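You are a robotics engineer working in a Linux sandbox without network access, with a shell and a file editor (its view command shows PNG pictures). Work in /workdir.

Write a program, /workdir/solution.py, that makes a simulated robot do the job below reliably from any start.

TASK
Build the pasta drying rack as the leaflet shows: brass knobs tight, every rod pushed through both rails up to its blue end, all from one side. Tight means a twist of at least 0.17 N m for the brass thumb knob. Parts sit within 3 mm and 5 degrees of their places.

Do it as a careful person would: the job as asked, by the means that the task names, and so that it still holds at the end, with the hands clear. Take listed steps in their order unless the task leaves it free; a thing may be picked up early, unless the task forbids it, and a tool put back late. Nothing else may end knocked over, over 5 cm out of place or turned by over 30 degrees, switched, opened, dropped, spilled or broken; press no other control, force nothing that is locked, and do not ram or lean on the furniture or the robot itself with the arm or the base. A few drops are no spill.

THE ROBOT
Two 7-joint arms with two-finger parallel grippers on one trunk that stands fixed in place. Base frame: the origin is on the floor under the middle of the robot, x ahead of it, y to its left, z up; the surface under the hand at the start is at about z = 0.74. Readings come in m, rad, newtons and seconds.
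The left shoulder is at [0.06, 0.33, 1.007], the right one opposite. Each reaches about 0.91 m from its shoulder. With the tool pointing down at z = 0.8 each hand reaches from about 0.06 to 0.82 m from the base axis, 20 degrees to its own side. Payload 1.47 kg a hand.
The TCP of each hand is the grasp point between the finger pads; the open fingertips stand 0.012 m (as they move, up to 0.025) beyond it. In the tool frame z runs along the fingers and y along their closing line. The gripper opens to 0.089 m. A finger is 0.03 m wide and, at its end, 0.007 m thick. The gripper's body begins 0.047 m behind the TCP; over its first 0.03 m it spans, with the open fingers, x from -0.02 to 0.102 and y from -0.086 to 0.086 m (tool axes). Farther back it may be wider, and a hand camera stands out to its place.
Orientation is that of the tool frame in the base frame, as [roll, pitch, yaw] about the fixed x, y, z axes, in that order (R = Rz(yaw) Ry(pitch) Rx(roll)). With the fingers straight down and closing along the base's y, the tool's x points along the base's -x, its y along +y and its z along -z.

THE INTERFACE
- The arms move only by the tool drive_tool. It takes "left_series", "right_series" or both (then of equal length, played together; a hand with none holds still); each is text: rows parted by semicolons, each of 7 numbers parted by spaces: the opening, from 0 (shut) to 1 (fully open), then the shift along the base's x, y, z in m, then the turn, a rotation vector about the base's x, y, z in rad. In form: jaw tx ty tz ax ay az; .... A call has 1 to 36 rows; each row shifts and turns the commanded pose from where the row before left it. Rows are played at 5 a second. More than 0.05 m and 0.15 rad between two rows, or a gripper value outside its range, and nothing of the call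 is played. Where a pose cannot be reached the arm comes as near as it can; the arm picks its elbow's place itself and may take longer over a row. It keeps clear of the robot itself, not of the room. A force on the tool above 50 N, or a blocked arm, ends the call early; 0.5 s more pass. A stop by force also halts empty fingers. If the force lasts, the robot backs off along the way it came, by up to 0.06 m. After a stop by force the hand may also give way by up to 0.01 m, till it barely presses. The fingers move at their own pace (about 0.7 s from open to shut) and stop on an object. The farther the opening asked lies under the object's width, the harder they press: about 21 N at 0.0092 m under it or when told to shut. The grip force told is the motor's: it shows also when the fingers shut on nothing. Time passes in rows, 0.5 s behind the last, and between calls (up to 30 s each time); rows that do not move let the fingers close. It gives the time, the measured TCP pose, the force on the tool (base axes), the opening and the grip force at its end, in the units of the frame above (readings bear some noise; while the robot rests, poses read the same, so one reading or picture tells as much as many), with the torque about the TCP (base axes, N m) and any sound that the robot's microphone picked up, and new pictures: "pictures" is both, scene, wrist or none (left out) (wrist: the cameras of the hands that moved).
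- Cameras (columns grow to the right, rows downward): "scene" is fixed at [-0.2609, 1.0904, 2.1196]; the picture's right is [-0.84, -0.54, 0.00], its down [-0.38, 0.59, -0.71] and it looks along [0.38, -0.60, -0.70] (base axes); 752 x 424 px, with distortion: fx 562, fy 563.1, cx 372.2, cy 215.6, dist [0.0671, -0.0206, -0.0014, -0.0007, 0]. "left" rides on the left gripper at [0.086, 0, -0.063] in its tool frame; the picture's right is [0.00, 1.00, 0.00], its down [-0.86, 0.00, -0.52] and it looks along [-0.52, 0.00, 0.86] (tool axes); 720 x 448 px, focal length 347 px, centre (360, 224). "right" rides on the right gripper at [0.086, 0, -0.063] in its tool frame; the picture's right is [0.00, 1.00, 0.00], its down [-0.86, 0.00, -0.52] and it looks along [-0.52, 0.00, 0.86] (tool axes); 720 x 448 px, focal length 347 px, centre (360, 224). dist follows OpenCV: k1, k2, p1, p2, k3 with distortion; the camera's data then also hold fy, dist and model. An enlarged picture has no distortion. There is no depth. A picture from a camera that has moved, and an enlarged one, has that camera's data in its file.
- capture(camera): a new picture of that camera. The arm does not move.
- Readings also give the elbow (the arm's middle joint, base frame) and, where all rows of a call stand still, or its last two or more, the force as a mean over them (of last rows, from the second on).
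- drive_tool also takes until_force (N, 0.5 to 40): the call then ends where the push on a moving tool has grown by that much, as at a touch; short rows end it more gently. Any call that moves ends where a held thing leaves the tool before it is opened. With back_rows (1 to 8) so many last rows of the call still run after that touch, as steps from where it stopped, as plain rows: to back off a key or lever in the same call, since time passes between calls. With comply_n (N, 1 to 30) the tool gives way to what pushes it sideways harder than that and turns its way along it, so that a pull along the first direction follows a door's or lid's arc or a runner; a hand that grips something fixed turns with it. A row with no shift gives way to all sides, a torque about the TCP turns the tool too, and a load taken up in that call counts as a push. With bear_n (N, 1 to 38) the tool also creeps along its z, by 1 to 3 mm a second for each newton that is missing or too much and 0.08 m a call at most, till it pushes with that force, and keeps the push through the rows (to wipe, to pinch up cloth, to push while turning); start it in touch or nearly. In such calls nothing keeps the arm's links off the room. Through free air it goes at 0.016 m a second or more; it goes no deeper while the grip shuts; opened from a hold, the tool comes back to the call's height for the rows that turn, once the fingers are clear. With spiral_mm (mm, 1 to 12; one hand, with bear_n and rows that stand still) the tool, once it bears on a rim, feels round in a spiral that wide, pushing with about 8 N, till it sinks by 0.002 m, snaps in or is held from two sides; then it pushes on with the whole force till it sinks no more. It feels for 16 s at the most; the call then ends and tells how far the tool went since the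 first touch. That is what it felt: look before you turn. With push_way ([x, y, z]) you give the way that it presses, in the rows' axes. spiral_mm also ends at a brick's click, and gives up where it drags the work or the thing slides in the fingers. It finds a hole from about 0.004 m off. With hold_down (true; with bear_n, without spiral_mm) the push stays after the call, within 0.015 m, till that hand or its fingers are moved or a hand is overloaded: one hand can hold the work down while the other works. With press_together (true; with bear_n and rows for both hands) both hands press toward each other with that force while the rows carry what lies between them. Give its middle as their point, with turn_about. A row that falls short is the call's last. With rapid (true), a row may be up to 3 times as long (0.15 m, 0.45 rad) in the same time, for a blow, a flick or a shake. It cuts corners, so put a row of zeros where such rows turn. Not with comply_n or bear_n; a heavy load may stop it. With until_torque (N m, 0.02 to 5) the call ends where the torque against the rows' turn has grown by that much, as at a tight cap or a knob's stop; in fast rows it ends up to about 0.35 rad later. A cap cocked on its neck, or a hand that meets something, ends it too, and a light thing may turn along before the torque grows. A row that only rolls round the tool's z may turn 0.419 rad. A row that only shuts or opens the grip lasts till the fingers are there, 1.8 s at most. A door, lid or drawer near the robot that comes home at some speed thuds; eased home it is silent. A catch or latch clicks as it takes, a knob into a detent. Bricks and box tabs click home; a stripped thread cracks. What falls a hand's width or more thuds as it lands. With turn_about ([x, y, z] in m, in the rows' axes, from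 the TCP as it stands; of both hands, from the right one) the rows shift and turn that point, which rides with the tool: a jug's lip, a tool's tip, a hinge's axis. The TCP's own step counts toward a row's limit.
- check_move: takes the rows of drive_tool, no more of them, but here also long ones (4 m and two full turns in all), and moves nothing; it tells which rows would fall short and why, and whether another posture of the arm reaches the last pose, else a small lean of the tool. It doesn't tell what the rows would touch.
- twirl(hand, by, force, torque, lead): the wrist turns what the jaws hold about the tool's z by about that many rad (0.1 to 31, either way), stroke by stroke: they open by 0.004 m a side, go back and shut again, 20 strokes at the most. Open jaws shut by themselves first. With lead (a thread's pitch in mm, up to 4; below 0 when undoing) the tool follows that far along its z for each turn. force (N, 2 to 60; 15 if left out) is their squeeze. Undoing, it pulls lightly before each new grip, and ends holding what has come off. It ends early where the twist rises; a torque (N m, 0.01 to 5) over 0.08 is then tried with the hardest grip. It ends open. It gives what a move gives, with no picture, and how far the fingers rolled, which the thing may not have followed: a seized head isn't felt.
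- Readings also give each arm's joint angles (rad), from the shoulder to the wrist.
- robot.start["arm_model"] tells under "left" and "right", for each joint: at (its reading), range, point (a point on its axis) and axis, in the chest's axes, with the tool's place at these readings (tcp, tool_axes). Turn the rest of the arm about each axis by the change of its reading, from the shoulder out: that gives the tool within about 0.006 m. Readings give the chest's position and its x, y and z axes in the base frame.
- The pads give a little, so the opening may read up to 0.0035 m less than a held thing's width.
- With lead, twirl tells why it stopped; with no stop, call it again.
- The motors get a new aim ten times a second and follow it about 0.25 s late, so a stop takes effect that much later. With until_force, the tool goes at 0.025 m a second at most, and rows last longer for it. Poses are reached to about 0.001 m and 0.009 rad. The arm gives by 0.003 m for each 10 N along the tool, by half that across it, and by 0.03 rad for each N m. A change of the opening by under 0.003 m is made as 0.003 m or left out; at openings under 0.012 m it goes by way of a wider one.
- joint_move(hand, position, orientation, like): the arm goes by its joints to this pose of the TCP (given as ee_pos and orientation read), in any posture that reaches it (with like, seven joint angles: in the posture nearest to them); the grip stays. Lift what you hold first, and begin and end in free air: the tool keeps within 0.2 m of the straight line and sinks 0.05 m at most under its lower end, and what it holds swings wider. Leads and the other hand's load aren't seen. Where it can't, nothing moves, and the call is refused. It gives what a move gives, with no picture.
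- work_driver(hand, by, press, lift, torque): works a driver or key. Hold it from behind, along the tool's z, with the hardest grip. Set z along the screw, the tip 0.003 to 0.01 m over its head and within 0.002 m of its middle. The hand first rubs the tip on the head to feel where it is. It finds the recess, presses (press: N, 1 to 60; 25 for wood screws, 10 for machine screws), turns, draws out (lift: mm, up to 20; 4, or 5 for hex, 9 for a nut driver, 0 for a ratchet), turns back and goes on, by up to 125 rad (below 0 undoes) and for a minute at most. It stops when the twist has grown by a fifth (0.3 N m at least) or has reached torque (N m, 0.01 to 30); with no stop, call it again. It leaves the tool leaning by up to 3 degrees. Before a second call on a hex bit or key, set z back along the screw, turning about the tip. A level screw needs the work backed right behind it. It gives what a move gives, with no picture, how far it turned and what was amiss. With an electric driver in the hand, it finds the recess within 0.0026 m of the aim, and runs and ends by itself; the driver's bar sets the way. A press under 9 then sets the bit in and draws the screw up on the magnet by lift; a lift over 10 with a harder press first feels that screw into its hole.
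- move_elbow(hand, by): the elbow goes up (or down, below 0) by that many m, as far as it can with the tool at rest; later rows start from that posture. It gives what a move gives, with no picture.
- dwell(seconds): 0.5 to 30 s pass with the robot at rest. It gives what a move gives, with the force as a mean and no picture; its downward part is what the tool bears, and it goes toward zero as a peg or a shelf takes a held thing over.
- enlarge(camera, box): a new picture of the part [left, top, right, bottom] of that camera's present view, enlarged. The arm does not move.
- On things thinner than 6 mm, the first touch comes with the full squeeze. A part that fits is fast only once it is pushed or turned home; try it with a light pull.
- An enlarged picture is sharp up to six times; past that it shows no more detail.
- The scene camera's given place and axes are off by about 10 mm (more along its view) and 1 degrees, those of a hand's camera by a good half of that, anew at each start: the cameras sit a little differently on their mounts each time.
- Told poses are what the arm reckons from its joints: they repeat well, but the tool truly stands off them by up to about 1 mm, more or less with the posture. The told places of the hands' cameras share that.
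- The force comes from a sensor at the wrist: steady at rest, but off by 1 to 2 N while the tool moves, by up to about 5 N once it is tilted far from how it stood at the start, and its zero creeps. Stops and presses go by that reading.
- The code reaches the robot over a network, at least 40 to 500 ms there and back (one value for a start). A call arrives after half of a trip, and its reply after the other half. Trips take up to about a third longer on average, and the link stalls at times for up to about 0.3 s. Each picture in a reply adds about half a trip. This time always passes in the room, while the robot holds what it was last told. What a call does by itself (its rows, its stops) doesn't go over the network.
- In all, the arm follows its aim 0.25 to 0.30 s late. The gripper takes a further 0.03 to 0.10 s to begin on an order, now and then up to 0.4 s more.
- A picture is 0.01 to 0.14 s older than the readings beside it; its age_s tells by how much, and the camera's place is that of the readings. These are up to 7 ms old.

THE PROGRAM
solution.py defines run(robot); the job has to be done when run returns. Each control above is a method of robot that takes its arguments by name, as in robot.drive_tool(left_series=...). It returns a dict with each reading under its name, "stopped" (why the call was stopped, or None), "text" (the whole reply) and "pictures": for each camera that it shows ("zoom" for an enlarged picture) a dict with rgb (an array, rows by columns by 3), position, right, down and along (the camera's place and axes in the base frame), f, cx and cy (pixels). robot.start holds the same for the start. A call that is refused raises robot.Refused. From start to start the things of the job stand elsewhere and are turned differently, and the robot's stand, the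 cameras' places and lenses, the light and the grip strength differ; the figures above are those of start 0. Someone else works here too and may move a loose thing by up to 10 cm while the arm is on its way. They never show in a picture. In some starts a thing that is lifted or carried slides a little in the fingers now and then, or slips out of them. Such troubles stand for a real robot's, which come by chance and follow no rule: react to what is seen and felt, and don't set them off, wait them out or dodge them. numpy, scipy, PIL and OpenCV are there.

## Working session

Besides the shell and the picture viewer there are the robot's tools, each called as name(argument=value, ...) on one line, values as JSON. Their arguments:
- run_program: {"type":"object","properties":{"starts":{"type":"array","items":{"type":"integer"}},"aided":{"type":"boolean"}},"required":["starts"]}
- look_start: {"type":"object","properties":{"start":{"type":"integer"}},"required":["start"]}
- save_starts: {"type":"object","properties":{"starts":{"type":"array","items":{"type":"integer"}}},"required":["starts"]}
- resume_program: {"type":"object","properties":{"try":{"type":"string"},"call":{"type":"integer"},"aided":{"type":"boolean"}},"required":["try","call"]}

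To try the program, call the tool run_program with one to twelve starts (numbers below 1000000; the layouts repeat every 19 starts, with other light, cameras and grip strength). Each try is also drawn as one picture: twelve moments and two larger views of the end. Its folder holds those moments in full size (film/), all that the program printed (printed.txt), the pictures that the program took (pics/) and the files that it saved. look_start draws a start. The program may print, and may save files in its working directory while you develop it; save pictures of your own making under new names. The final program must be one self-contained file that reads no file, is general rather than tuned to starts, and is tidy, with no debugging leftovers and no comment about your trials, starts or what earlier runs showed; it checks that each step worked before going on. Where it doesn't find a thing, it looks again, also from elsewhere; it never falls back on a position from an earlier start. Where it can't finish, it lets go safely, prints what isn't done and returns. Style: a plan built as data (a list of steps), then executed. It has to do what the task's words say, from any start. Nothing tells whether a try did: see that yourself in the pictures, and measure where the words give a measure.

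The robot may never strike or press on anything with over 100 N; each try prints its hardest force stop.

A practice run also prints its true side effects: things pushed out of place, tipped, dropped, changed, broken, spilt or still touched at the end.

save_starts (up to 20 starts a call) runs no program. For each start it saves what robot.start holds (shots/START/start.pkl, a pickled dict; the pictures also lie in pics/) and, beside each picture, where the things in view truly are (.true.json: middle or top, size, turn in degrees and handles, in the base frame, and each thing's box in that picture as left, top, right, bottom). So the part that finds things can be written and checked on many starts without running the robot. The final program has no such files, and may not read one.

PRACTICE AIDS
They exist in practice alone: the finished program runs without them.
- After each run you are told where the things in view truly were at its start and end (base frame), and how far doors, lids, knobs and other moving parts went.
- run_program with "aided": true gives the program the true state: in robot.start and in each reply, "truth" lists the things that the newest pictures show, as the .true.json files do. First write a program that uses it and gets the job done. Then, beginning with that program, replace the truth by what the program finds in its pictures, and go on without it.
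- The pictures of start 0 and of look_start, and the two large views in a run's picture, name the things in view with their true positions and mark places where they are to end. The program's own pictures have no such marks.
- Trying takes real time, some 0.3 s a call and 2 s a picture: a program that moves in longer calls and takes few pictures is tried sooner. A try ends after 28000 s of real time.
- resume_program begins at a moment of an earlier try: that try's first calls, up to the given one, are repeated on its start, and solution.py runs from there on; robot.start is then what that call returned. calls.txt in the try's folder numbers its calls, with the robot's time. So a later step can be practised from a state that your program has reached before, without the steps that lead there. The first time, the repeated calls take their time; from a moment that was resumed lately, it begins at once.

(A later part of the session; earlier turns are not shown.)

```bash
cd /workdir; sed -n 421,900p solution.py
```

```text
    tail: tuple = (0, 0, 0)     # where it is pressed home
    way: tuple = (0, 0, -1)     # in which it goes home
    hover: tuple = ()           # from its seat to where it is lined up
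    entry: float = 0.0          # from the first touch to its seat
    leave: float = 0.0          # how far before its seat the fingers leave it, to press on its tail
    search: list = ()           # how its aim is varied, try by try
    slack: float = 0.005        # how far short of its seat it may seem when it is home

    @cached_property
    def edges(self):
        return np.vstack([solid.edges() for solid in self.solids] + list(self.marks))


TABLE_TOP, BASE_TOP = 0.74, 0.768
SOCKET_X, SOCKET_Y, ROD_PITCH = 0.128, 0.085, 0.032
CORNERS = [(1, -1), (1, 1), (-1, -1), (-1, 1)]
THREAD_LENGTH, THREAD_PITCH = 0.0058, 0.001     # what is left to screw once a knob sits on its stud

BASE = Part("base", [Solid((0, 0, -0.014), (0.30, 0.22, 0.028))],
            marks=[square((x * SOCKET_X, y * SOCKET_Y, 0), 0.0145) for x, y in CORNERS],
            rests=[([(PALE_WOOD, 0.028, 0, 0.30, 0.22)], [shift(z=0.028)])])
STAND = Part("leg stand", [Solid((0, 0, 0.0125), (0.242, 0.032, 0.025))])
CRADLE = Part("rod cradle", [Solid((0, y, 0.0085), (0.28, 0.013, 0.017)) for y in (-0.068, 0.068)])


def around(step):
    """Offsets for a search: twice straight on, then to each side."""
    return step * np.array([(0, 0), (0, 0), (0, 1), (0, -1), (1, 0), (-1, 0), (1, 1), (-1, -1)])


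LYING = shift(0.07, 0, 0.009) @ turn(y=90)
LEG = Part(
    "leg", [Solid((0, 0, -0.0625), (0.0177, 0.0177, 0.125)), Solid((0, 0, -0.134), (0.014, 0.014, 0.018)),
            cylinder(0, 0.036, 0.0058)], count=4, marks=[ring((0, 0, 0.037), (0, 0, 1), 0.0043)],
    rests=[([(PALE_WOOD, z, 0, 0.018, 0.018) for z in (0.05, 0.095, 0.14)], [shift(z=0.149)]),
           ([(LIT_WOOD, 0.016, 0, 0.14, 0.018)], [LYING, turn(z=180) @ LYING])],
    grasps=[Grasp(tool_pose((0, 0, -0.005), 0, tilt), 0.018, tilt / 15) for tilt in range(0, 50, 10)]
    + [Grasp(inverse(LYING) @ pinch(0.02, 0.002, tilt, yaw), 0.018, 20, mounts=tilt < 0 if yaw else tilt > 45)
       for yaw in (0, 180) for tilt in (-35, -25, 0, 30, 50, 60)],
    turns=[turn(z=a) for a in range(0, 360, 90)], standoff=0.075, slide=(1, 10, 2),
    tip=(0, 0, -0.135), tail=(0, 0, 0.037), hover=(0, 0, 0.058), entry=0.018,
    search=[shift(x, y) for x, y in around(0.002)])

RAIL = Part(
    "rail", [Solid((0, 0, 0), (0.286, 0.01785, 0.026))], count=2,
    marks=[ring((x, 0, s * 0.013), (0, 0, s), 0.0084) for x in (-0.128, 0.128) for s in (-1, 1)]
    + [ring((i * 0.032, s * 0.009, 0), (0, s, 0), 0.012) for i in range(-3, 4) for s in (-1, 1)],
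    rests=[([(RED_WOOD, 0.026, 0, 0.286, 0.018)], [shift(z=0.013)]),
           ([(RED_WOOD, 0.018, 0, 0.286, 0.026)], [shift(z=0.009) @ turn(x=90)])],
    grasps=[Grasp(pinch(x + 0.015 - 0.0004 * tilt, -0.009, tilt), 0.018, tilt / 15 + abs(x) / 0.02)
            for x in (0, -0.015, 0.015, -0.03, 0.03) for tilt in (0, 10, 20, 30)]
    + [Grasp(turn(x=side) @ pinch(0.015 - 0.0004 * tilt, -0.007, tilt), 0.026, 20 + tilt / 15)
       for side in (-90, 90) for tilt in (0, 25)],
    turns=[turn(z=a) for a in (0, 180)], standoff=0.05, slide=(0.1, 5, 3),
    tip=(-0.128, 0, 0), tail=(0, 0, 0.013), hover=(0, 0, 0.067), entry=0.037,
    search=[shift(x, y) for x, y in around(0.0023)])

ON_RIM, FLIPPED = shift(0.007, 0, 0.012) @ turn(y=90), turn(y=180)
KNOB = Part(
    "knob", [cylinder(-0.0098, -0.0008, 0.024), cylinder(-0.014, -0.0098, 0.012)], count=4,
    marks=[ring((0, 0, 0), (0, 0, 1), 0.0226, 24), ring((0, 0, 0), (0, 0, 1), 0.008),
           ring((0, 0, -0.014), (0, 0, -1), 0.008)],
    rests=[([(BRASS, 0.012, 0, 0.022, 0.022)], [shift(z=0.014), FLIPPED, ON_RIM])],
    grasps=[
        # As it is laid out, hub down.
        *[Grasp(rim_pinch(-0.011, tilt), 0.024, abs(tilt) / 10, mounts=tilt >= 0)
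          for tilt in (-35, -20, 0, 10, 20, 30, 40, 55)],
        *[Grasp(pinch(x, -0.011, 0), 0.024, 4) for x in (0.007, 0.023)],
        # Hub up.
        *[Grasp(FLIPPED @ rim_pinch(0.0015, tilt), 0.024, 20, mounts=False) for tilt in (-35, -20, 0, 30, 45)],
        *[Grasp(FLIPPED @ pinch(x, 0.0015, tilt), 0.024, cost, mounts=False)
          for x, tilt, cost in ((0.007, 0, 24), (0.023, 0, 24), (-0.002, 65, 20))],
        # On its rim: across the rim or by the faces.
        Grasp(inverse(ON_RIM) @ pinch(0.017, 0.0015, -25, 180), 0.024, 20),
        *[Grasp(inverse(ON_RIM) @ turn(z=yaw) @ pinch(x, 0.002, tilt), width, 20 + abs(tilt) / 10, mounts=False)
          for yaw, width in ((0, 0.024), (90, 0.014), (180, 0.024), (270, 0.014))
          for x, tilt in ((0.002, -50), (-0.005, -25), (0.015, 0), (0.005, 25), (-0.002, 50))]],
    turns=[turn(z=a) for a in range(0, 360, 15)], slide=(0.7, 4, 4),
    tip=(0, 0, -0.01), hover=(0.016, 0, 0.028), entry=0.0055, slack=0.0026,
    search=[shift(x, y) for x, y in around(0.0013)])

ROD = Part(
    "rod", [cylinder(0, 0.206, 0.0102, axis=0), cylinder(-0.0127, 0, 0.0162, axis=0),
            cylinder(0.206, 0.212, 0.007, axis=0)], count=7, marks=[ring((-0.016, 0, 0), (-1, 0, 0), 0.0112, 16)],
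    rests=[([(BLUE, z, -0.0085, 0.017, 0.016), (PALE_WOOD, z, 0.106, 0.212, 0.01)], [shift(z=z) @ turn(y=dip)])
           for z, dip in ((0.019, 0), (0.008, 0.8))],
    grasps=[Grasp(pinch(-0.0122, depth, -25), 0.016, cost) for depth, cost in ((-0.0086, 0), (-0.0063, 3))]
    + [Grasp(pinch(0.095, -0.0048, tilt, yaw), 0.01, 20, mounts=False) for tilt in (0, 30) for yaw in (0, 180)],
    turns=[turn(x=a) for a in (-30, -15, 0, 15, 30)], standoff=0.05, slide=(1, 3, 3),
    tip=(0.2, 0, 0), tail=(-0.016, 0, 0), way=(1, 0, 0), hover=(-0.232, 0.016, 0.005), entry=0.212, leave=0.022,
    slack=0.008, search=[turn(y=y - 0.25, z=z) for y, z in around(0.9)])

LOOSE_PARTS = (ROD, LEG, RAIL, KNOB)


def seat(part, slot):
    """Where a part belongs, in the frame of the base's top."""
    if part is RAIL:
        return shift(0, slot * SOCKET_Y, 0.138)
    if part is ROD:
        return shift(slot * ROD_PITCH, -SOCKET_Y - 0.009, 0.138) @ turn(z=90)
    return shift(slot[0] * SOCKET_X, slot[1] * SOCKET_Y, 0.125 if part is LEG else 0.165)


@dataclass(eq=False)
class Thing:
    part: Part
    pose: np.ndarray
    stray: bool = False         # it may not rest as it was laid out

    def middle(self):
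        return place(self.pose, self.part.solids[0].middle)


TABLE = Thing(Part("table", [Solid((0, 0, -0.05), (3, 3, 0.1))]), shift(z=TABLE_TOP))


def shortfall(thing, goal):
    """How far a thing still has to go along its way home."""
    return -place(inverse(goal), origin(thing.pose)) @ thing.part.way


def holder(part, things):
    """The stand or the cradle, under the row of things that it holds."""
    row = np.array(sorted(tuple(thing.middle()) for thing in things))
    x, y, _ = row[-1] - row[0]
    return Thing(part, shift(*row.mean(axis=0)[:2], TABLE_TOP) @ turn(z=np.degrees(np.arctan2(y, x))))


@cache
def hand_spheres(opening):
    """The gripper and its camera as spheres (x, y, z, radius) in the tool frame."""
    body = [(0, 0, z, 0.048) for z in (-0.125, -0.17, -0.215, -0.26)]
    body += [(0, y, -0.074, 0.027) for y in (-0.025, 0.025)] + [(-0.04, 0, -0.1, 0.02)]
    camera = [(0.089, 0, -0.083, 0.021), (0.055, 0, -0.11, 0.018)]
    finger = [(x, y, z, 0.0035) for x in (-0.012, -0.004, 0.004, 0.012) for y, z in ((0.0035, 0.02), (0.0095, 0.009))]
    finger += [(x, 0.0063, z, 0.0063) for x in (-0.009, 0, 0.009) for z in (0.006, -0.005, -0.016)]
    finger += [(0, 0.013, -0.031, 0.013), (0, 0.028, -0.044, 0.011), (0, 0.042, -0.053, 0.011)]
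    both = [(x, side * (opening / 2 + y), z, radius) for side in (-1, 1) for x, y, z, radius in finger]
    return np.array(body + camera + both)


def part_spheres(thing):
    """The thing as spheres (x, y, z, radius) along the middle of its solids."""
    spheres = []
    for solid in thing.part.solids:
        half = solid.half
        line = np.outer(np.linspace(-1, 1, 2 + int(half.max() / 0.0075)), (half == half.max()) * (half - half.min()))
        spheres += [(*point, half.min()) for point in place(thing.pose, solid.middle + line)]
    return np.array(spheres)


def clearance(points, radii, things):
    """The least distance of each set of spheres from these things."""
    least = np.full(points.shape[:-2], np.inf)
    for thing in things:
        local = place(inverse(thing.pose), points)
        for solid in thing.part.solids:
            least = np.minimum(least, (solid.gap(local) - radii).min(axis=-1))
    return least



# ---------------------------------------------------------------- seeing

def fingers(opening):
    """The two fingers at that opening, in the tool frame."""
    tip = np.interp(opening, (0.03, 0.06, 0.089), (FINGERTIP, 0.0205, 0.012))
    return Part("fingers", [Solid((0, s * (opening + thick) / 2, tip - start - 0.04), (0.03, thick, 0.08))
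                            for s in (-1, 1) for start, thick in ((0, 0.007), (0.0115, 0.0125), (0.045, 0.03))])


# The outline of the wide open fingers, as a hand's camera sees it.
PADS = Part("pads", [], marks=[
    stripe(np.multiply(start, (1, side, 1)), np.multiply(end, (1, side, 1)), (0.6, 0, -0.8), 6)
    for side in (-1, 1) for start, end in [((-0.012, 0.0445, 0.0106), (0.012, 0.0445, 0.0106)),
                                           ((-0.0146, 0.0445, -0.016), (-0.0146, 0.0445, 0.008)),
                                           ((0.015, 0.0465, 0.0104), (0.015, 0.0525, 0.0104)),
                                           ((0.015, 0.0519, -0.003), (0.015, 0.0519, 0.011))]])


class View:
    """A picture of a hand's camera, with the tool pose at which it was taken."""

    def __init__(self, picture, arm):
        self.arm, self.focus = arm, picture["f"]
        self.image = cv2.GaussianBlur(picture["rgb"].astype(np.float32), (0, 0), 0.7)
        self.size = np.array(self.image.shape[1::-1])
        self.centre = np.array([picture["cx"], picture["cy"]]) - 0.5
        axes = Rotation.from_matrix(np.array([picture[k] for k in ("right", "down", "along")]).T).as_matrix()
        self.told = frame(axes, picture["position"])
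        self.tool = self.told @ inverse(arm.mount)
        self.fingers = Thing(fingers(arm.reading("finger_gap")), self.tool)

    @property
    def camera(self):
        return self.told @ self.arm.correction

    @cached_property
    def tint(self):
        """Hue and saturation of each pixel, balanced by the table's green."""
        red, green, blue = np.log(self.image + 6).transpose(2, 0, 1)
        chroma = np.dstack([red - green, blue - green])
        if self.arm.table_chroma is None:
            self.arm.table_chroma = np.median(chroma[(chroma < (-0.06, -0.04)).all(axis=-1) & (green > 4)], axis=0)
        x, y = (chroma - self.arm.table_chroma - 0.17).transpose(2, 0, 1)
        return np.degrees(np.arctan2(y, x)), np.hypot(x, y) * (red + blue > 6)

    def mask(self, colour):
        (hue, saturation), (lowest, highest, palest, deepest) = self.tint, colour
        crease = cv2.morphologyEx(np.log(self.image[..., 1] + 6), cv2.MORPH_BLACKHAT, np.ones((11, 11)))
        return np.float32((hue > lowest) & (hue < highest) & (saturation > palest) & (crease < deepest))

    def beside(self, things):
        """A mask of the pixels that show neither the fingers nor these things."""
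        mask = np.pad(np.ones(self.size[::-1] - 6, np.float32), 3)
        for thing in (self.fingers, *things):
            for solid in thing.part.solids:
                corners = self.project(place(thing.pose, solid.middle + CUBE * (solid.half + 0.0015)))
                cv2.fillConvexPoly(mask, cv2.convexHull(np.int32(corners.round())), 0)
        return mask

    def project(self, points):
        local = place(inverse(self.camera), points)
        return local[..., :2] / np.maximum(local[..., 2:], 1e-3) * self.focus + self.centre

    def rays(self, pixels):
        """The sight lines through these pixels, in the camera's frame."""
        return np.concatenate([(pixels - self.centre) / self.focus, np.ones_like(pixels[..., :1])], axis=-1)

    def hides(self, thing, points, margin):
        local = inverse(thing.pose)
        eye, points = place(local, origin(self.camera)), place(local, points)
        return np.any([solid.blocks(eye, points, margin) for solid in thing.part.solids], axis=0)

    def shows(self, points, others):
        pixels = self.project(points)
        shown = ((pixels > 3) & (pixels < self.size - 4)).all(axis=-1)
        for thing in others:
            shown[shown] = ~self.hides(thing, points[shown], 0.0015)
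        return shown

    def edges_of(self, thing, others):
        """Points and directions of those edges of the thing that should stand out in this picture."""
        edges = thing.part.edges
        sight = unit(place(inverse(thing.pose), origin(self.camera)) - edges[:, :3])
        facing = np.sort([(sight * edges[:, i:i + 3]).sum(axis=1) for i in (6, 9)], axis=0)
        edges = edges[(facing[1] > 0) & (facing[0] <= 0) | (facing[0] > 0.2) & (edges[:, 12] > 0)]
        points = place(thing.pose, edges[:, :3])
        shown = self.shows(points, others + [self.fingers] * (thing.part is not PADS))
        shown &= ~self.hides(thing, points, -0.0003) & (points[:, 2] > TABLE_TOP + 0.004)
        return np.hstack([points, edges[:, 3:6] @ thing.pose[:3, :3].T])[shown]


def sample(image, pixels):
    return cv2.remap(image, pixels.astype(np.float32), None, cv2.INTER_LINEAR, borderMode=cv2.BORDER_REPLICATE)


class Outline:
    """The edges that some things should show in a view."""

    def __init__(self, view, things, others):
        edges = np.vstack([view.edges_of(thing, [t for t in (*things, *others) if t is not thing]) for thing in things])
        self.view, self.points, self.pixels = view, edges[:, :3], view.project(edges[:, :3])
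        self.along = unit(view.project(self.points + 1e-4 * edges[:, 3:]) - self.pixels)
        self.across = self.along[:, ::-1] * (1, -1)
        self.scale = view.focus / np.linalg.norm(self.points - origin(view.camera), axis=1)

    def contrast(self, pixels, width):
        """The change of colour across the edges, were they at these pixels (one row of pixels for each case)."""
        apart = np.maximum(width * self.scale, 1)[:, None]
        change = sum(s * sample(self.view.image, pixels + apart * (s * self.across + t * self.along))
                     for s, t in product((-1, 1), (-0.6, 0.6)))
        return np.linalg.norm(change, axis=-1) / 2

    def merits(self, motions, width):
        """How well the edges would lie after each of these motions."""
        points = self.points @ motions[:, :3, :3].transpose(0, 2, 1) + motions[:, None, :3, 3]
        return np.tanh(self.contrast(self.view.project(points), width) / 15).sum(axis=1)

    def seek(self, reach):
        """Finds each edge within reach: the plane through the camera in which it is seen, and how clear it is."""
        span, steps = np.maximum(reach * self.scale, 2), np.linspace(-1, 1, 25)
        contrast = self.contrast(self.pixels + np.outer(steps, span)[..., None] * self.across, reach / 12)
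        peaks = (contrast[1:-1] >= contrast[:-2]) & (contrast[1:-1] > contrast[2:])
        best = np.argmax(peaks * np.sqrt(contrast[1:-1]) * np.exp(-0.7 * steps[1:-1, None] ** 2), axis=0)
        before, top, after = np.take_along_axis(contrast, best + np.arange(3)[:, None], axis=0)
        offset = steps[best + 1] + np.clip((after - before) / (2 * top - before - after + 1e-6), -1, 1) / 24
        found = self.pixels + (span * offset)[:, None] * self.across
        planes = unit(np.cross(self.view.rays(found), self.view.rays(found + self.along)))
        return planes, np.tanh(np.maximum(top - 3, 0) / 12) * peaks.any(axis=0)


def outlines(views, things, others):
    return [outline for outline in (Outline(view, things, others) for view in views) if len(outline.points)]


def refine(sights, others, guess, spread, reaches):
    """Improves the guess until the edges of moved things lie on those seen; gives the share that were found.

    Each sight is a view, some things in it, and their motion as a function of the guess.
    """
    def misses(guess):
        return np.concatenate([(place(to_camera @ motion(guess), points) * plane).sum(axis=1)
                               for motion, to_camera, points, plane in seen])

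    for reach in reaches:
        seen, clearness = [], []
        for view, things, motion in sights:
            now = motion(guess)
            for line in outlines([view], [Thing(thing.part, now @ thing.pose) for thing in things], others):
                planes, clear = line.seek(reach)
                seen.append((motion, inverse(view.camera), place(inverse(now), line.points), planes))
                clearness = np.r_[clearness, clear]
        if len(clearness) < 12:
            return 0.0, guess
        for _ in range(4):
            miss = misses(guess)
            slopes = np.array([misses(guess + 0.01 * step) - miss for step in np.eye(len(guess))]).T / 0.01
            weights = clearness / (1 + (miss / (0.2 * reach)) ** 2) / (0.25 * reach) ** 2
            guess = guess - np.linalg.solve(slopes.T @ (slopes * weights[:, None]) + np.diag(np.power(spread, -2.0)),
                                            slopes.T @ (miss * weights) + guess / np.square(spread))
    return np.mean(clearness * np.exp(-(misses(guess) / 0.0008) ** 2)), guess


SCATTER = np.random.default_rng(0).normal(size=(3000, 6)) * np.linspace(0, 1.6, 3000)[:, None]


def fit(things, views, others, spread, pivot=None):
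    """The motion that lays the things' edges best on those in the views, and the share of the edges found.

    It is sought among nudges of the given spread in the pivot's frame, by a scatter that narrows round by round.
    """
    pivot = shift(*origin(things[0].pose)) if pivot is None else pivot
    lines, guesses = outlines(views, things, others), np.zeros(6)
    for size, width in ((1, 0.001), (0.3, 0.0007), (0.1, 0.0004)):
        width = max(width, size * np.median(spread[:3]) / 5000)
        guesses = np.resize(guesses, SCATTER.shape) + SCATTER * spread * size
        nudges = np.tile(np.eye(4), (len(guesses), 1, 1))
        nudges[:, :3, :3] = Rotation.from_rotvec(guesses[:, 3:], degrees=True).as_matrix()
        nudges[:, :3, 3] = guesses[:, :3] / 1000
        merits = sum(line.merits(pivot @ nudges @ inverse(pivot), width) for line in lines)
        guesses = guesses[np.argsort(0.3 * ((guesses / spread) ** 2).sum(axis=1) - merits)[:60]]
    sights = [(view, things, lambda six: pivot @ nudge(six) @ inverse(pivot)) for view in views]
    results = [refine(sights, others, guess, spread, (0.002, 0.0014, 0.001)) for guess in (np.zeros(6), guesses[0])]
    share, guess = max(results, key=lambda result: result[0])
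    return pivot @ nudge(guess) @ inverse(pivot), share


TOOL_ERROR = (0.5, 0.5, 0.5, 0.07, 0.07, 0.07)      # of a told pose, in mm and degrees
FOUND = 0.55        # the share of its edges by which a thing counts as seen


def locate(things, views, others, spread, pivot=None):
    """Moves the things, as one, to where the views show them; tells whether they do show them."""
    motion, share = fit(things, views, others, spread, pivot)
    for thing in things if share > FOUND else ():
        thing.pose = motion @ thing.pose
    return share > FOUND


def calibrate(arm, base, views):
    """Corrects the pose of the arm's camera, and that of the base, by the base and the open fingers in these views.

    The guess holds a nudge of the camera, one of the base, and one for the error of each view's tool pose.
    """
    def remounted(view, guess):
        return view.camera @ inverse(view.told @ nudge(guess))

    def moved(view, index, guess):
        misplaced = view.tool @ nudge(guess[12 + 6 * index:]) @ inverse(view.tool)
        return remounted(view, guess) @ misplaced @ base.pose @ nudge(guess[6:]) @ inverse(base.pose)

    spread = np.r_[10, 10, 10, 1, 1, 1, 20, 20, 0.5, 0.1, 0.1, 20, np.tile(TOOL_ERROR, len(views))]
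    sights = [(view, [base], partial(moved, view, index)) for index, view in enumerate(views)]
    pads = [(view, [Thing(PADS, view.tool)], partial(remounted, view)) for view in views]
    guess = np.zeros(len(spread))
    for more, reaches in (([], (0.04, 0.03, 0.02, 0.014, 0.008, 0.004, 0.002)), (pads, (0.003, 0.002, 0.0015, 0.001))):
        share, guess = refine(sights + more, [], guess, spread, reaches)
        arm.correction = nudge(guess)
    base.pose = base.pose @ nudge(guess[6:])
    return share


CELL = 0.003
GRID = np.stack(np.meshgrid(np.arange(0.2, 1.0, CELL), np.arange(-0.7, 0.8, CELL), 0.0), axis=-1)[:, :, 0]
RESTING = (4, 4, 0.1, 0.3, 0.3, 2)      # how far a thing on a surface may be from where it was taken to be
FALLEN = (6, 5, 6, 4, 6, 4)


def overhead(views, colour, level, others):
    """A map of a level plane: the share of the views that show the colour there, leaving out known things."""
    coloured, seen = 0, 0.2
    for view in views:
        pixels, shown = view.project(GRID + (0, 0, level)), view.beside(others)
        coloured, seen = coloured + sample(shown * view.mask(colour), pixels), seen + sample(shown, pixels)
    return coloured / seen


def bare_table(views, others):
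    """A map of how far around each cell the table is bare."""
    return cv2.distanceTransform(np.uint8(overhead(views, GREEN, TABLE_TOP, others) > 0.5), cv2.DIST_L2, 5) * CELL


def stands_out(image, yaw, x, length, width):
    """How far a turned rectangle, x ahead of each cell of a map, exceeds its surroundings."""
    radius = int((abs(x) + np.hypot(length, width) / 2 + 0.012) / CELL)
    steps = np.arange(-radius, radius + 1) * CELL
    beyond = np.abs(np.dstack(np.meshgrid(steps, steps)) @ turn(z=yaw)[:2, :2] - (x, 0)) - (length / 2, width / 2)
    inside, wider = (np.clip((more - beyond) / CELL + 0.5, 0, 1).prod(axis=-1) for more in (0, 0.008))
    kernel = inside / inside.sum() - 0.7 * (wider - inside) / (wider - inside).sum()
    return cv2.filter2D(image, -1, np.float32(kernel), borderType=cv2.BORDER_CONSTANT)


def spots(patches, views, others, level, count):
    """The places on a surface where these coloured patches stand out best, with their scores."""
    maps = [overhead(views, colour, level + height, others) for colour, height, *_ in patches]
    oblong = any(length > width for *_, length, width in patches)
    best, best_yaw = np.zeros((2, *GRID.shape[:2]))
    for yaw in np.arange(-90, 270 if len(patches) > 1 else 90, 2.5) if oblong else [0]:
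        score = np.min([stands_out(image, yaw, *patch[2:]) for image, patch in zip(maps, patches)], axis=0)
        best_yaw[score > best], best = yaw, np.maximum(best, score)
    peaks = np.argwhere((best > 0.25) & (best == cv2.dilate(best, np.ones((9, 9)))))
    peaks = sorted(map(tuple, peaks), key=lambda cell: -best[cell])[:count]
    return [(best[cell], shift(*GRID[cell][:2], level) @ turn(z=best_yaw[cell])) for cell in peaks]


def overlaps(thing, others):
    spheres = part_spheres(thing)
    spheres = spheres[spheres[:, 3] == thing.part.solids[0].half.min()]
    return clearance(spheres[:, :3], spheres[:, 3], others) < -0.004


def find(part, views, others, count):
    """Up to count things of that kind that rest as they were laid out: spotted by colour, confirmed by their edges."""
    (patches, poses), rated, found = part.rests[0], [], []
    for score, spot in spots(patches, views, others, TABLE_TOP, count + 3) if count else ():
        thing = Thing(part, spot @ poses[0])
        fits = [fit([thing], [view], others, RESTING) for view in best_views(thing, views, others, 2)]
        if fits and not overlaps(thing, others):
            motions, shares = zip(*fits)
            rated.append((score + np.mean(shares), Thing(part, motions[np.argmax(shares)] @ thing.pose)))
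    for rating, thing in sorted(rated, key=lambda pair: -pair[0]):
        if rating > 0.85 and not overlaps(thing, found):
            found.append(thing)
    return found[:count]


def best_views(thing, views, others, count):
    return [line.view for line in sorted(outlines(views, [thing], others), key=lambda line: -line.scale.sum())[:count]]


def level_pivot(thing):
    """An upright frame in the thing's middle, its x along the thing."""
    x, y, _ = thing.pose[:3, 0 if abs(thing.pose[2, 0]) < 0.5 else 2]
    return shift(*thing.middle()) @ turn(z=np.degrees(np.arctan2(y, x)))


def rate(things, views, others, spread):
    """Fits each thing on its own; gives the shares of their edges that are seen and the moved things, best first."""
    rated = []
    for thing in things:
        motion, share = fit([thing], views, others, spread, level_pivot(thing))
        share += 0.1 * (thing.part is KNOB and thing.pose[2, 2] < -0.9)     # its underside has all edges of its top
        rated.append((share, Thing(thing.part, motion @ thing.pose, stray=True)))
    return sorted(rated, key=lambda pair: -pair[0])


def lying_ways(part, spot, poses):
    """The things that may rest so at that spot; a knob on its rim may face anywhere."""
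    return [Thing(part, spot @ turn(z=yaw) @ pose)
            for pose in poses for yaw in range(0, 360 if pose is ON_RIM else 1, 15)]


def suspects(part, views, base, others):
    """How a fallen part might lie, on the table or on the base; the likeliest places first."""
    rated = []
    for (patches, poses), level in product(part.rests, (TABLE_TOP, BASE_TOP)):
        for score, spot in spots(patches, views, others + [base] * (level == TABLE_TOP), level, 3):
            things = lying_ways(part, spot, poses)
```

```bash
cd /workdir; sed -n 901,1250p solution.py
```

```text
            nearest = best_views(things[0], views, [base, *others], 3)
            if nearest and not overlaps(things[0], [base]):
                rated.append((score + rate(things[:2], nearest, [base, *others], FALLEN)[0][0], things))
    return [thing for _, things in sorted(rated, key=lambda pair: -pair[0]) for thing in things]


def identify(things, views, others):
    """The one of these things that the close views show best, flat on its surface or else askew, with its share."""
    flat = rate(things, views, others, RESTING)[:6]
    askew = rate([thing for _, thing in flat], views, others, FALLEN)[:2]
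    askew = rate([thing for _, thing in askew], views, others, FALLEN)
    return askew[0] if askew[0][0] > flat[0][0] + 0.06 else flat[0]


# ---------------------------------------------------------------- the job

HOLES = range(3, -4, -1)
TRACKED = 0.64          # the share of its edges by which the base counts as standing where it stood
STROKE = 240            # of the wrist, while a knob runs down its thread
TIGHT = 0.26            # N m, with a margin over the 0.17 asked for

# Viewpoints as roll, tilt and distance of the camera; and as arm, place from the base's middle and roll.
CALIBRATION_VIEWS = [(0, 35, 0.38), (-110, 10, 0.34), (-40, -5, 0.30), (40, 25, 0.28), (110, 10, 0.34)]
SURVEY_VIEWS = [("right", 0.02, -0.30, 0), ("right", 0, -0.30, -80), ("left", 0, 0.02, 50), ("left", -0.10, 0.20, 30),
                ("left", 0.16, 0.24, 0), ("left", 0.12, 0.46, -30), ("left", -0.10, 0.46, -30)]
MARGIN = 0.01           # by how much the fingers stand wider than a part
LIFT = shift(z=0.045)


@dataclass
class Put:
    """Where a part is let go: in its seat, or at a stopover on the table, to be gripped another way."""
    cost: float                 # of the whole way from there to its seat
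    pose: np.ndarray
    twist: np.ndarray = None    # how it is turned in its seat; None at a stopover


@dataclass
class Hold:
    """How a thing is to be handled."""
    arm: Arm
    grasp: Grasp
    thing: Thing
    put: Put

    def tool(self, back=0.0):
        return self.thing.pose @ self.grasp.pose @ shift(z=-back)


def handicap(arm, grasp, part):
    """Rods are left to the right arm and all else to the left one, with the plainest grasp that will do."""
    return grasp.cost + 6 * ((arm.side == "right") != (part is ROD))


def by_stopovers(stopovers, known):
    """Adds to the known puts, by arm and grasp, those at stopovers from where one of the known ones can go on."""
    added = {}
    for grips in stopovers:
        after = min((cost + known[key].cost for key, (cost, _) in grips.items() if key in known), default=np.inf)
        for key, (cost, pose) in grips.items():
            if cost + after < (added[key].cost if key in added else np.inf):
                added[key] = Put(cost + after, pose)
    return added | known


class Builder:
    """Carries out the steps of the plan and keeps what is known of the table. A job is a part and its slot."""

    def __init__(self, robot):
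        self.robot = robot
        self.arms = {side: Arm(robot, side) for side in ("right", "left")}
        self.base = None        # the pose of the base's top
        self.middle = None      # of the place of work
        self.mounted = {}       # how far short of its seat each part in the rack is, by part and slot
        self.loose, self.fixtures = [], []
        self.bare = None        # a map of how far around each cell the table is bare
        self.source = None      # where the thing in the hand goes back to after a mishap
        self.job = None         # the part and the slot that are being worked on
        self.tried = []         # tool poses that the present step has used
        self.surveys = 0

    def seat(self, job, short=0.0):
        """Where a part is let go (a knob on top of its thread), or that far before it."""
        return self.base @ seat(*job) @ shift(*-(short + THREAD_LENGTH * (job[0] is KNOB)) * np.array(job[0].way))

    def rack(self, without=None):
        return [Thing(BASE, self.base)] + [Thing(job[0], self.seat(job, short))
                                           for job, short in self.mounted.items() if job != without]

    def obstacles(self, without=None):
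        rack = [] if self.base is None else self.rack(without)
        return rack + self.fixtures + [thing for thing in self.loose if thing is not without]

    def missing(self, part):
        return part.count - sum(thing.part is part for thing in self.obstacles())

    # Getting about.

    def travel(self, arm, goal):
        """Goes to the goal by the lowest route that keeps clear of everything; from under the rack, backward first."""
        things, routes = self.obstacles() + [TABLE], []

        def room(poses):
            points, radii = arm.body(poses, arm.opening)
            fold = np.linalg.norm(points[:, -1] - arm.shoulder, axis=1) - 0.1
            return np.minimum(clearance(points, radii, things), fold)

        def climb(end, back, height):
            stairs = [end, arm.within_reach(end @ shift(z=-back))] if back else [end]
            return stairs + [arm.within_reach(raised(stairs[-1], height))] * int(stairs[-1][2, 3] < height)

        for back, height in product((0, 0.08, 0.16), np.arange(min(arm.aim[2, 3], goal[2, 3], 1.15), 1.2, 0.02)):
            up, down = climb(arm.aim, back, height), climb(goal, back, height)
            across = up[-1:] + arm.between(up[-1], down[-1], 0.012)
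            rooms = [room(poses) for poses in (across, *(way[:1] + arm.along(way, 0.012) for way in (up, down)))]
            wanted = [[rooms[0][i] + 0.25 * distance(pose, across[i]) - 0.002 for pose in across] for i in (0, -1)]
            lacks = [np.clip(np.min(wanted, axis=0), 0.004, 0.035 if arm.load else 0.025) - rooms[0],
                     *(min(way[0] - 0.003, 0.001) - way for way in rooms[1:])]
            routes.append((np.concatenate(lacks).max(), up[1:] + down[::-1]))
            if routes[-1][0] <= 0:
                break
        arm.go(*min(routes, key=lambda route: route[0])[1])

    def park(self, arm):
        if distance(arm.aim, arm.rest) > 0.01:
            self.travel(arm, arm.rest)
        if arm.winding() > 0.55:
            arm.take_posture(arm.rest)

    def use(self, arm):
        """Gets the other arm out of the way, and unwinds this one if need be."""
        for other in self.arms.values():
            if other is not arm or arm.winding() > 1.3 and not arm.load:
                self.park(other)
        return arm

    def look_at(self, arm, target, roll, tilt, reach):
        """Takes a view of the target from that far, or from as much farther as gives the hand room."""
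        for more in np.arange(0, 0.15, 0.015):
            pose = arm.viewpoint(target, reach + more, arm.facing(target, roll, tilt))
            if clearance(*arm.body([pose], arm.opening), self.obstacles() + [TABLE]) > 0.025:
                break
        self.travel(self.use(arm), pose)
        return arm.look()

    def get_ready(self):
        for arm in self.arms.values():
            arm.go(raised(arm.aim, 1.10))
            arm.take_posture(arm.rest)

    # Finding things.

    @staticmethod
    def base_spots(views):
        best = spots(BASE.rests[0][0], views, [], TABLE_TOP, 1)
        return [raised(pose, BASE_TOP) for score, pose in best if score > 0.4]

    def find_base(self):
        """Takes the base's pose roughly from its colour."""
        found = self.base_spots([arm.first_view for arm in self.arms.values()])
        for arm, ahead in product(self.arms.values(), (0.45, 0.65, 0.3)):
            found = found or self.base_spots([self.look_at(arm, (ahead, 0.05 * arm.sign, TABLE_TOP), 0, 30, 0.45)])
        if not found:
            raise Mishap("the base is not to be seen")
        self.base, self.middle = found[0], origin(raised(found[0], TABLE_TOP))

    def calibrate(self, side):
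        arm = self.arms[side]
        views = [self.look_at(arm, origin(self.base), roll * arm.sign, tilt, reach)
                 for roll, tilt, reach in CALIBRATION_VIEWS]
        base = Thing(BASE, (self.base_spots(views) or [self.base])[0])
        if calibrate(arm, base, views) < 0.7:
            arm.correction = np.eye(4)
            raise Mishap(f"the {side} camera's views of the base don't agree")
        self.base = raised(base.pose, BASE_TOP)

    def track_rack(self, views, least=TRACKED):
        """Corrects the rack's pose by views of its base; gives the share of the base's edges that they show."""
        base, *others = self.rack()
        motion, share = fit([base], views, others + views[0].arm.carried() + self.loose, (3, 3, 1, 0.2, 0.2, 1))
        if share > least:
            pose = motion @ self.base
            self.base = shift(*origin(pose)[:2], BASE_TOP) @ turn(z=heading(pose))
        return share

    def find_rack(self, arm):
        """Looks at the rack from above, and searches for it in case it has been moved."""
        views, last_seen = [], self.base
        for roll in (0, 60, -60):
            views.append(self.look_at(arm, origin(last_seen), roll, 25, 0.42))
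            found = []
            for self.base in [last_seen] + self.base_spots(views):
                self.base = fit(self.rack(), views, arm.carried(), (15, 15, 0.1, 0.1, 0.1, 4))[0] @ self.base
                found.append((self.track_rack(views, FOUND), self.base))
            share, self.base = max(found, key=lambda pair: pair[0])
            if share > FOUND + 0.11 * (3 - len(views)):
                return views
            self.base = last_seen
        raise Mishap("the rack is not to be seen")

    def survey(self):
        """Finds all loose parts anew; each round of views is taken from other sides than the last."""
        views, known = [], [thing.middle() for thing in self.loose if not thing.stray]

        def untouched(thing):
            return self.source is None or any(np.linalg.norm(thing.middle() - middle) < 0.008 for middle in known)

        for _ in range(2):
            twist = (0, 35, -35)[self.surveys % 3]
            self.surveys += 1
            views += self.find_rack(self.arms["right"])
            views += [self.look_at(self.arms[side], self.middle + (x, y, 0), roll + twist, 25, 0.42)
                      for side, x, y, roll in SURVEY_VIEWS]
            self.loose = []
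            for part in LOOSE_PARTS:
                self.loose += filter(untouched, find(part, views, self.obstacles(), self.missing(part)))
            if self.job and self.job not in self.mounted and self.missing(self.job[0]):
                with suppress(Mishap):      # it may have dropped into its seat
                    self.measure(self.job, views[0])
            for part in filter(self.missing, LOOSE_PARTS):
                self.find_strays(part, views)
            self.bare = bare_table(views, self.obstacles())
            if not any(map(self.missing, LOOSE_PARTS)):
                break

    def find_strays(self, part, views):
        """Takes a close look at the places where a missing part seems to lie."""
        base, *others = self.obstacles()
        things, doubtful = find(part, views, self.obstacles(), 1) + suspects(part, views, base, others), []

        def apart(thing):
            return not overlaps(thing, self.rack()[1:] + self.loose)

        while things and self.missing(part) and len(doubtful) < 4:
            near = [thing for thing in things if np.linalg.norm((thing.middle() - things[0].middle())[:2]) < 0.04]
            things = [thing for thing in things if thing not in near]
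            share, thing = self.examine(near)
            if share > 0.7 and apart(thing):
                self.loose.append(thing)
            else:
                doubtful.append((share, thing))
        for share, thing in sorted(doubtful, key=lambda pair: -pair[0]):
            if share > 0.5 and self.missing(part) and apart(thing):
                self.loose.append(thing)

    def examine(self, things):
        """Looks at a place from three sides; gives the likeliest of the things that may lie there, with its share."""
        target, views = things[0].middle(), []
        arm = self.arms["left" if target[1] > 0 else "right"]
        points = np.vstack([part_spheres(thing)[:, :3] for thing in things])
        for roll in (70, 0, -70):
            views.append(arm.zoom(self.look_at(arm, target, roll, 0, 0.32), points, margin=30))
        return identify(things, views, self.obstacles())

    def note_holders(self):
        """The legs' stand and the rods' cradle stay on the table as obstacles."""
        for fixture, part in ((STAND, LEG), (CRADLE, ROD)):
            row = [thing for thing in self.loose if thing.part is part]
            self.fixtures += [holder(fixture, row)] if len(row) == part.count else []

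    # Setting the base where both arms can work on it.

    def draw_in(self):
        """Draws the base nearer by its far edge, if the far knobs would be out of reach."""
        for _ in range(3):
            pull = self.pull_needed()
            if pull < 0.006:
                return
            arm, hook = self.plan_hook()
            arm.opening = FULL_OPENING
            self.travel(self.use(arm), shift(z=0.04) @ hook)
            if self.track_rack([arm.look()]) < TRACKED:
                raise Mishap("the base is not where it was")
            if arm.feel([hook], 6):
                raise Mishap("there is no room behind the base")
            arm.go(shift(x=-pull - 0.011) @ hook, step=0.008)
            arm.go(shift(x=0.008) @ arm.aim, shift(x=0.008, z=0.05) @ arm.aim)
            self.base = shift(x=-pull) @ self.base
            self.find_rack(arm)

    def pull_needed(self):
        """How far the base has to come for an upright hand to reach each knob; less if parts lie in its way."""
        studs = [origin(raised(self.seat((KNOB, corner)), 0.97)) for corner in CORNERS]
        spheres, rooms = np.vstack([(0, 0, 0, 0), *map(part_spheres, self.loose)]), []
        for pull in np.arange(0, 0.2, 0.005):
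            stretch = max(min(arm.stretch(tool_pose(stud - (pull, 0, 0), 0)) for arm in self.arms.values())
                          for stud in studs)
            rooms.append(clearance(spheres[:, :3], spheres[:, 3], [Thing(BASE, shift(x=-pull) @ self.base)]))
            crowded = rooms[-1] < min(0.026, rooms[0] - 0.002)
            if stretch <= (FULL_STRETCH - 0.004 if crowded else GOOD_STRETCH):
                break
        return pull

    def plan_hook(self):
        """The arm and the pose in which its open fingers stand behind the base's far edge."""
        side, options = 0.015 - 0.15 * np.tan(np.radians(heading(self.base))), []
        for arm, tilt in product(self.arms.values(), range(0, 45, 5)):
            corner = (0.155 + 0.017 * np.tan(np.radians(tilt)), side, -0.017)
            pose = self.base @ tool_pose(corner, 180, tilt) @ shift(x=0.015, z=-0.012)
            options.append((arm.effort(pose) + arm.effort(shift(z=0.04) @ pose) + tilt / 10, arm, pose))
        return min(options, key=lambda option: option[0])[1:]

    # Taking a part.

    def grips(self, thing, others, lead=lambda pose: LIFT @ pose):
        """For each arm and grasp that can get at the thing: the cost, and the best of the thing's like poses."""
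        found = {}
        for arm, grasp in product(self.arms.values(), thing.part.grasps):
            least, opening = np.inf, grasp.width + MARGIN
            for pose in thing.pose @ thing.part.turns:
                tool = pose @ grasp.pose
                if arm.effort(tool) >= least:
                    continue
                ends = [tool, tool @ shift(z=-thing.part.standoff), lead(pose) @ grasp.pose]
                cost = sum(map(arm.effort, ends)) + 2 * abs(tool[2, 1])
                if cost >= least or clearance(*arm.body(ends, opening), [TABLE]).min() < 0.001:
                    continue
                route = [tool @ shift(z=-back) for back in (0, 0.015, 0.03, 0.05, 0.075, 0.1, 0.13)]
                room = clearance(*arm.body(route, opening), others).min()
                cost += (max(0, 0.012 - room) / 0.004) ** 2
                cost += 4 * sum(distance(tool, other) < 0.01 and angle(tool, other) < 8 for other in self.tried)
                if room > -0.0005 and cost < least:
                    least, found[arm, grasp] = cost, (cost, pose)
        return found

    def bare_spot(self, part, y):
        """A place on the table, near that y, with room for a part."""
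        room = np.minimum(self.bare, clearance(GRID[:, :, None] + (0, 0, TABLE_TOP), 0, self.rack()[:1]))
        score = np.minimum(room, 0.05 + part.solids[0].half.max()) - 0.1 * np.linalg.norm(GRID - (0.5, y, 0), axis=-1)
        return GRID.reshape(-1, 3)[np.argmax(score), :2]

    def stopovers(self, part):
        """Poses in which a part could be let go on the bare table."""
        spheres = part_spheres(Thing(part, np.eye(4)))[:, :3]
        for y in (-0.3, 0, 0.3):
            spot = shift(*self.bare_spot(part, y), TABLE_TOP + 0.004)
            for rest, yaw in product(part.rests[-1][1], range(0, 360, 30)):
                pose = spot @ turn(z=yaw) @ shift(*-Thing(part, rest).middle()[:2]) @ rest
                if sample(self.bare, (place(pose, spheres) - GRID[0, 0])[None, :, :2] / CELL).min() > 0.025:
                    yield pose

    def plan_hold(self, things, job):
        """The easiest way to take one of these things to its seat; failing that, to a stopover on the way there."""
        strays = [thing for thing in things if thing.stray]
        if 0 < len(strays) < len(things):       # they may lie in the way
            with suppress(Mishap):
                return self.plan_hold(strays, job)
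        part, stopovers = job[0], None
        goal = self.seat(job, part.leave)
        puts = self.grips(Thing(part, goal), self.obstacles(job), lambda pose: pose @ shift(*part.hover))
```

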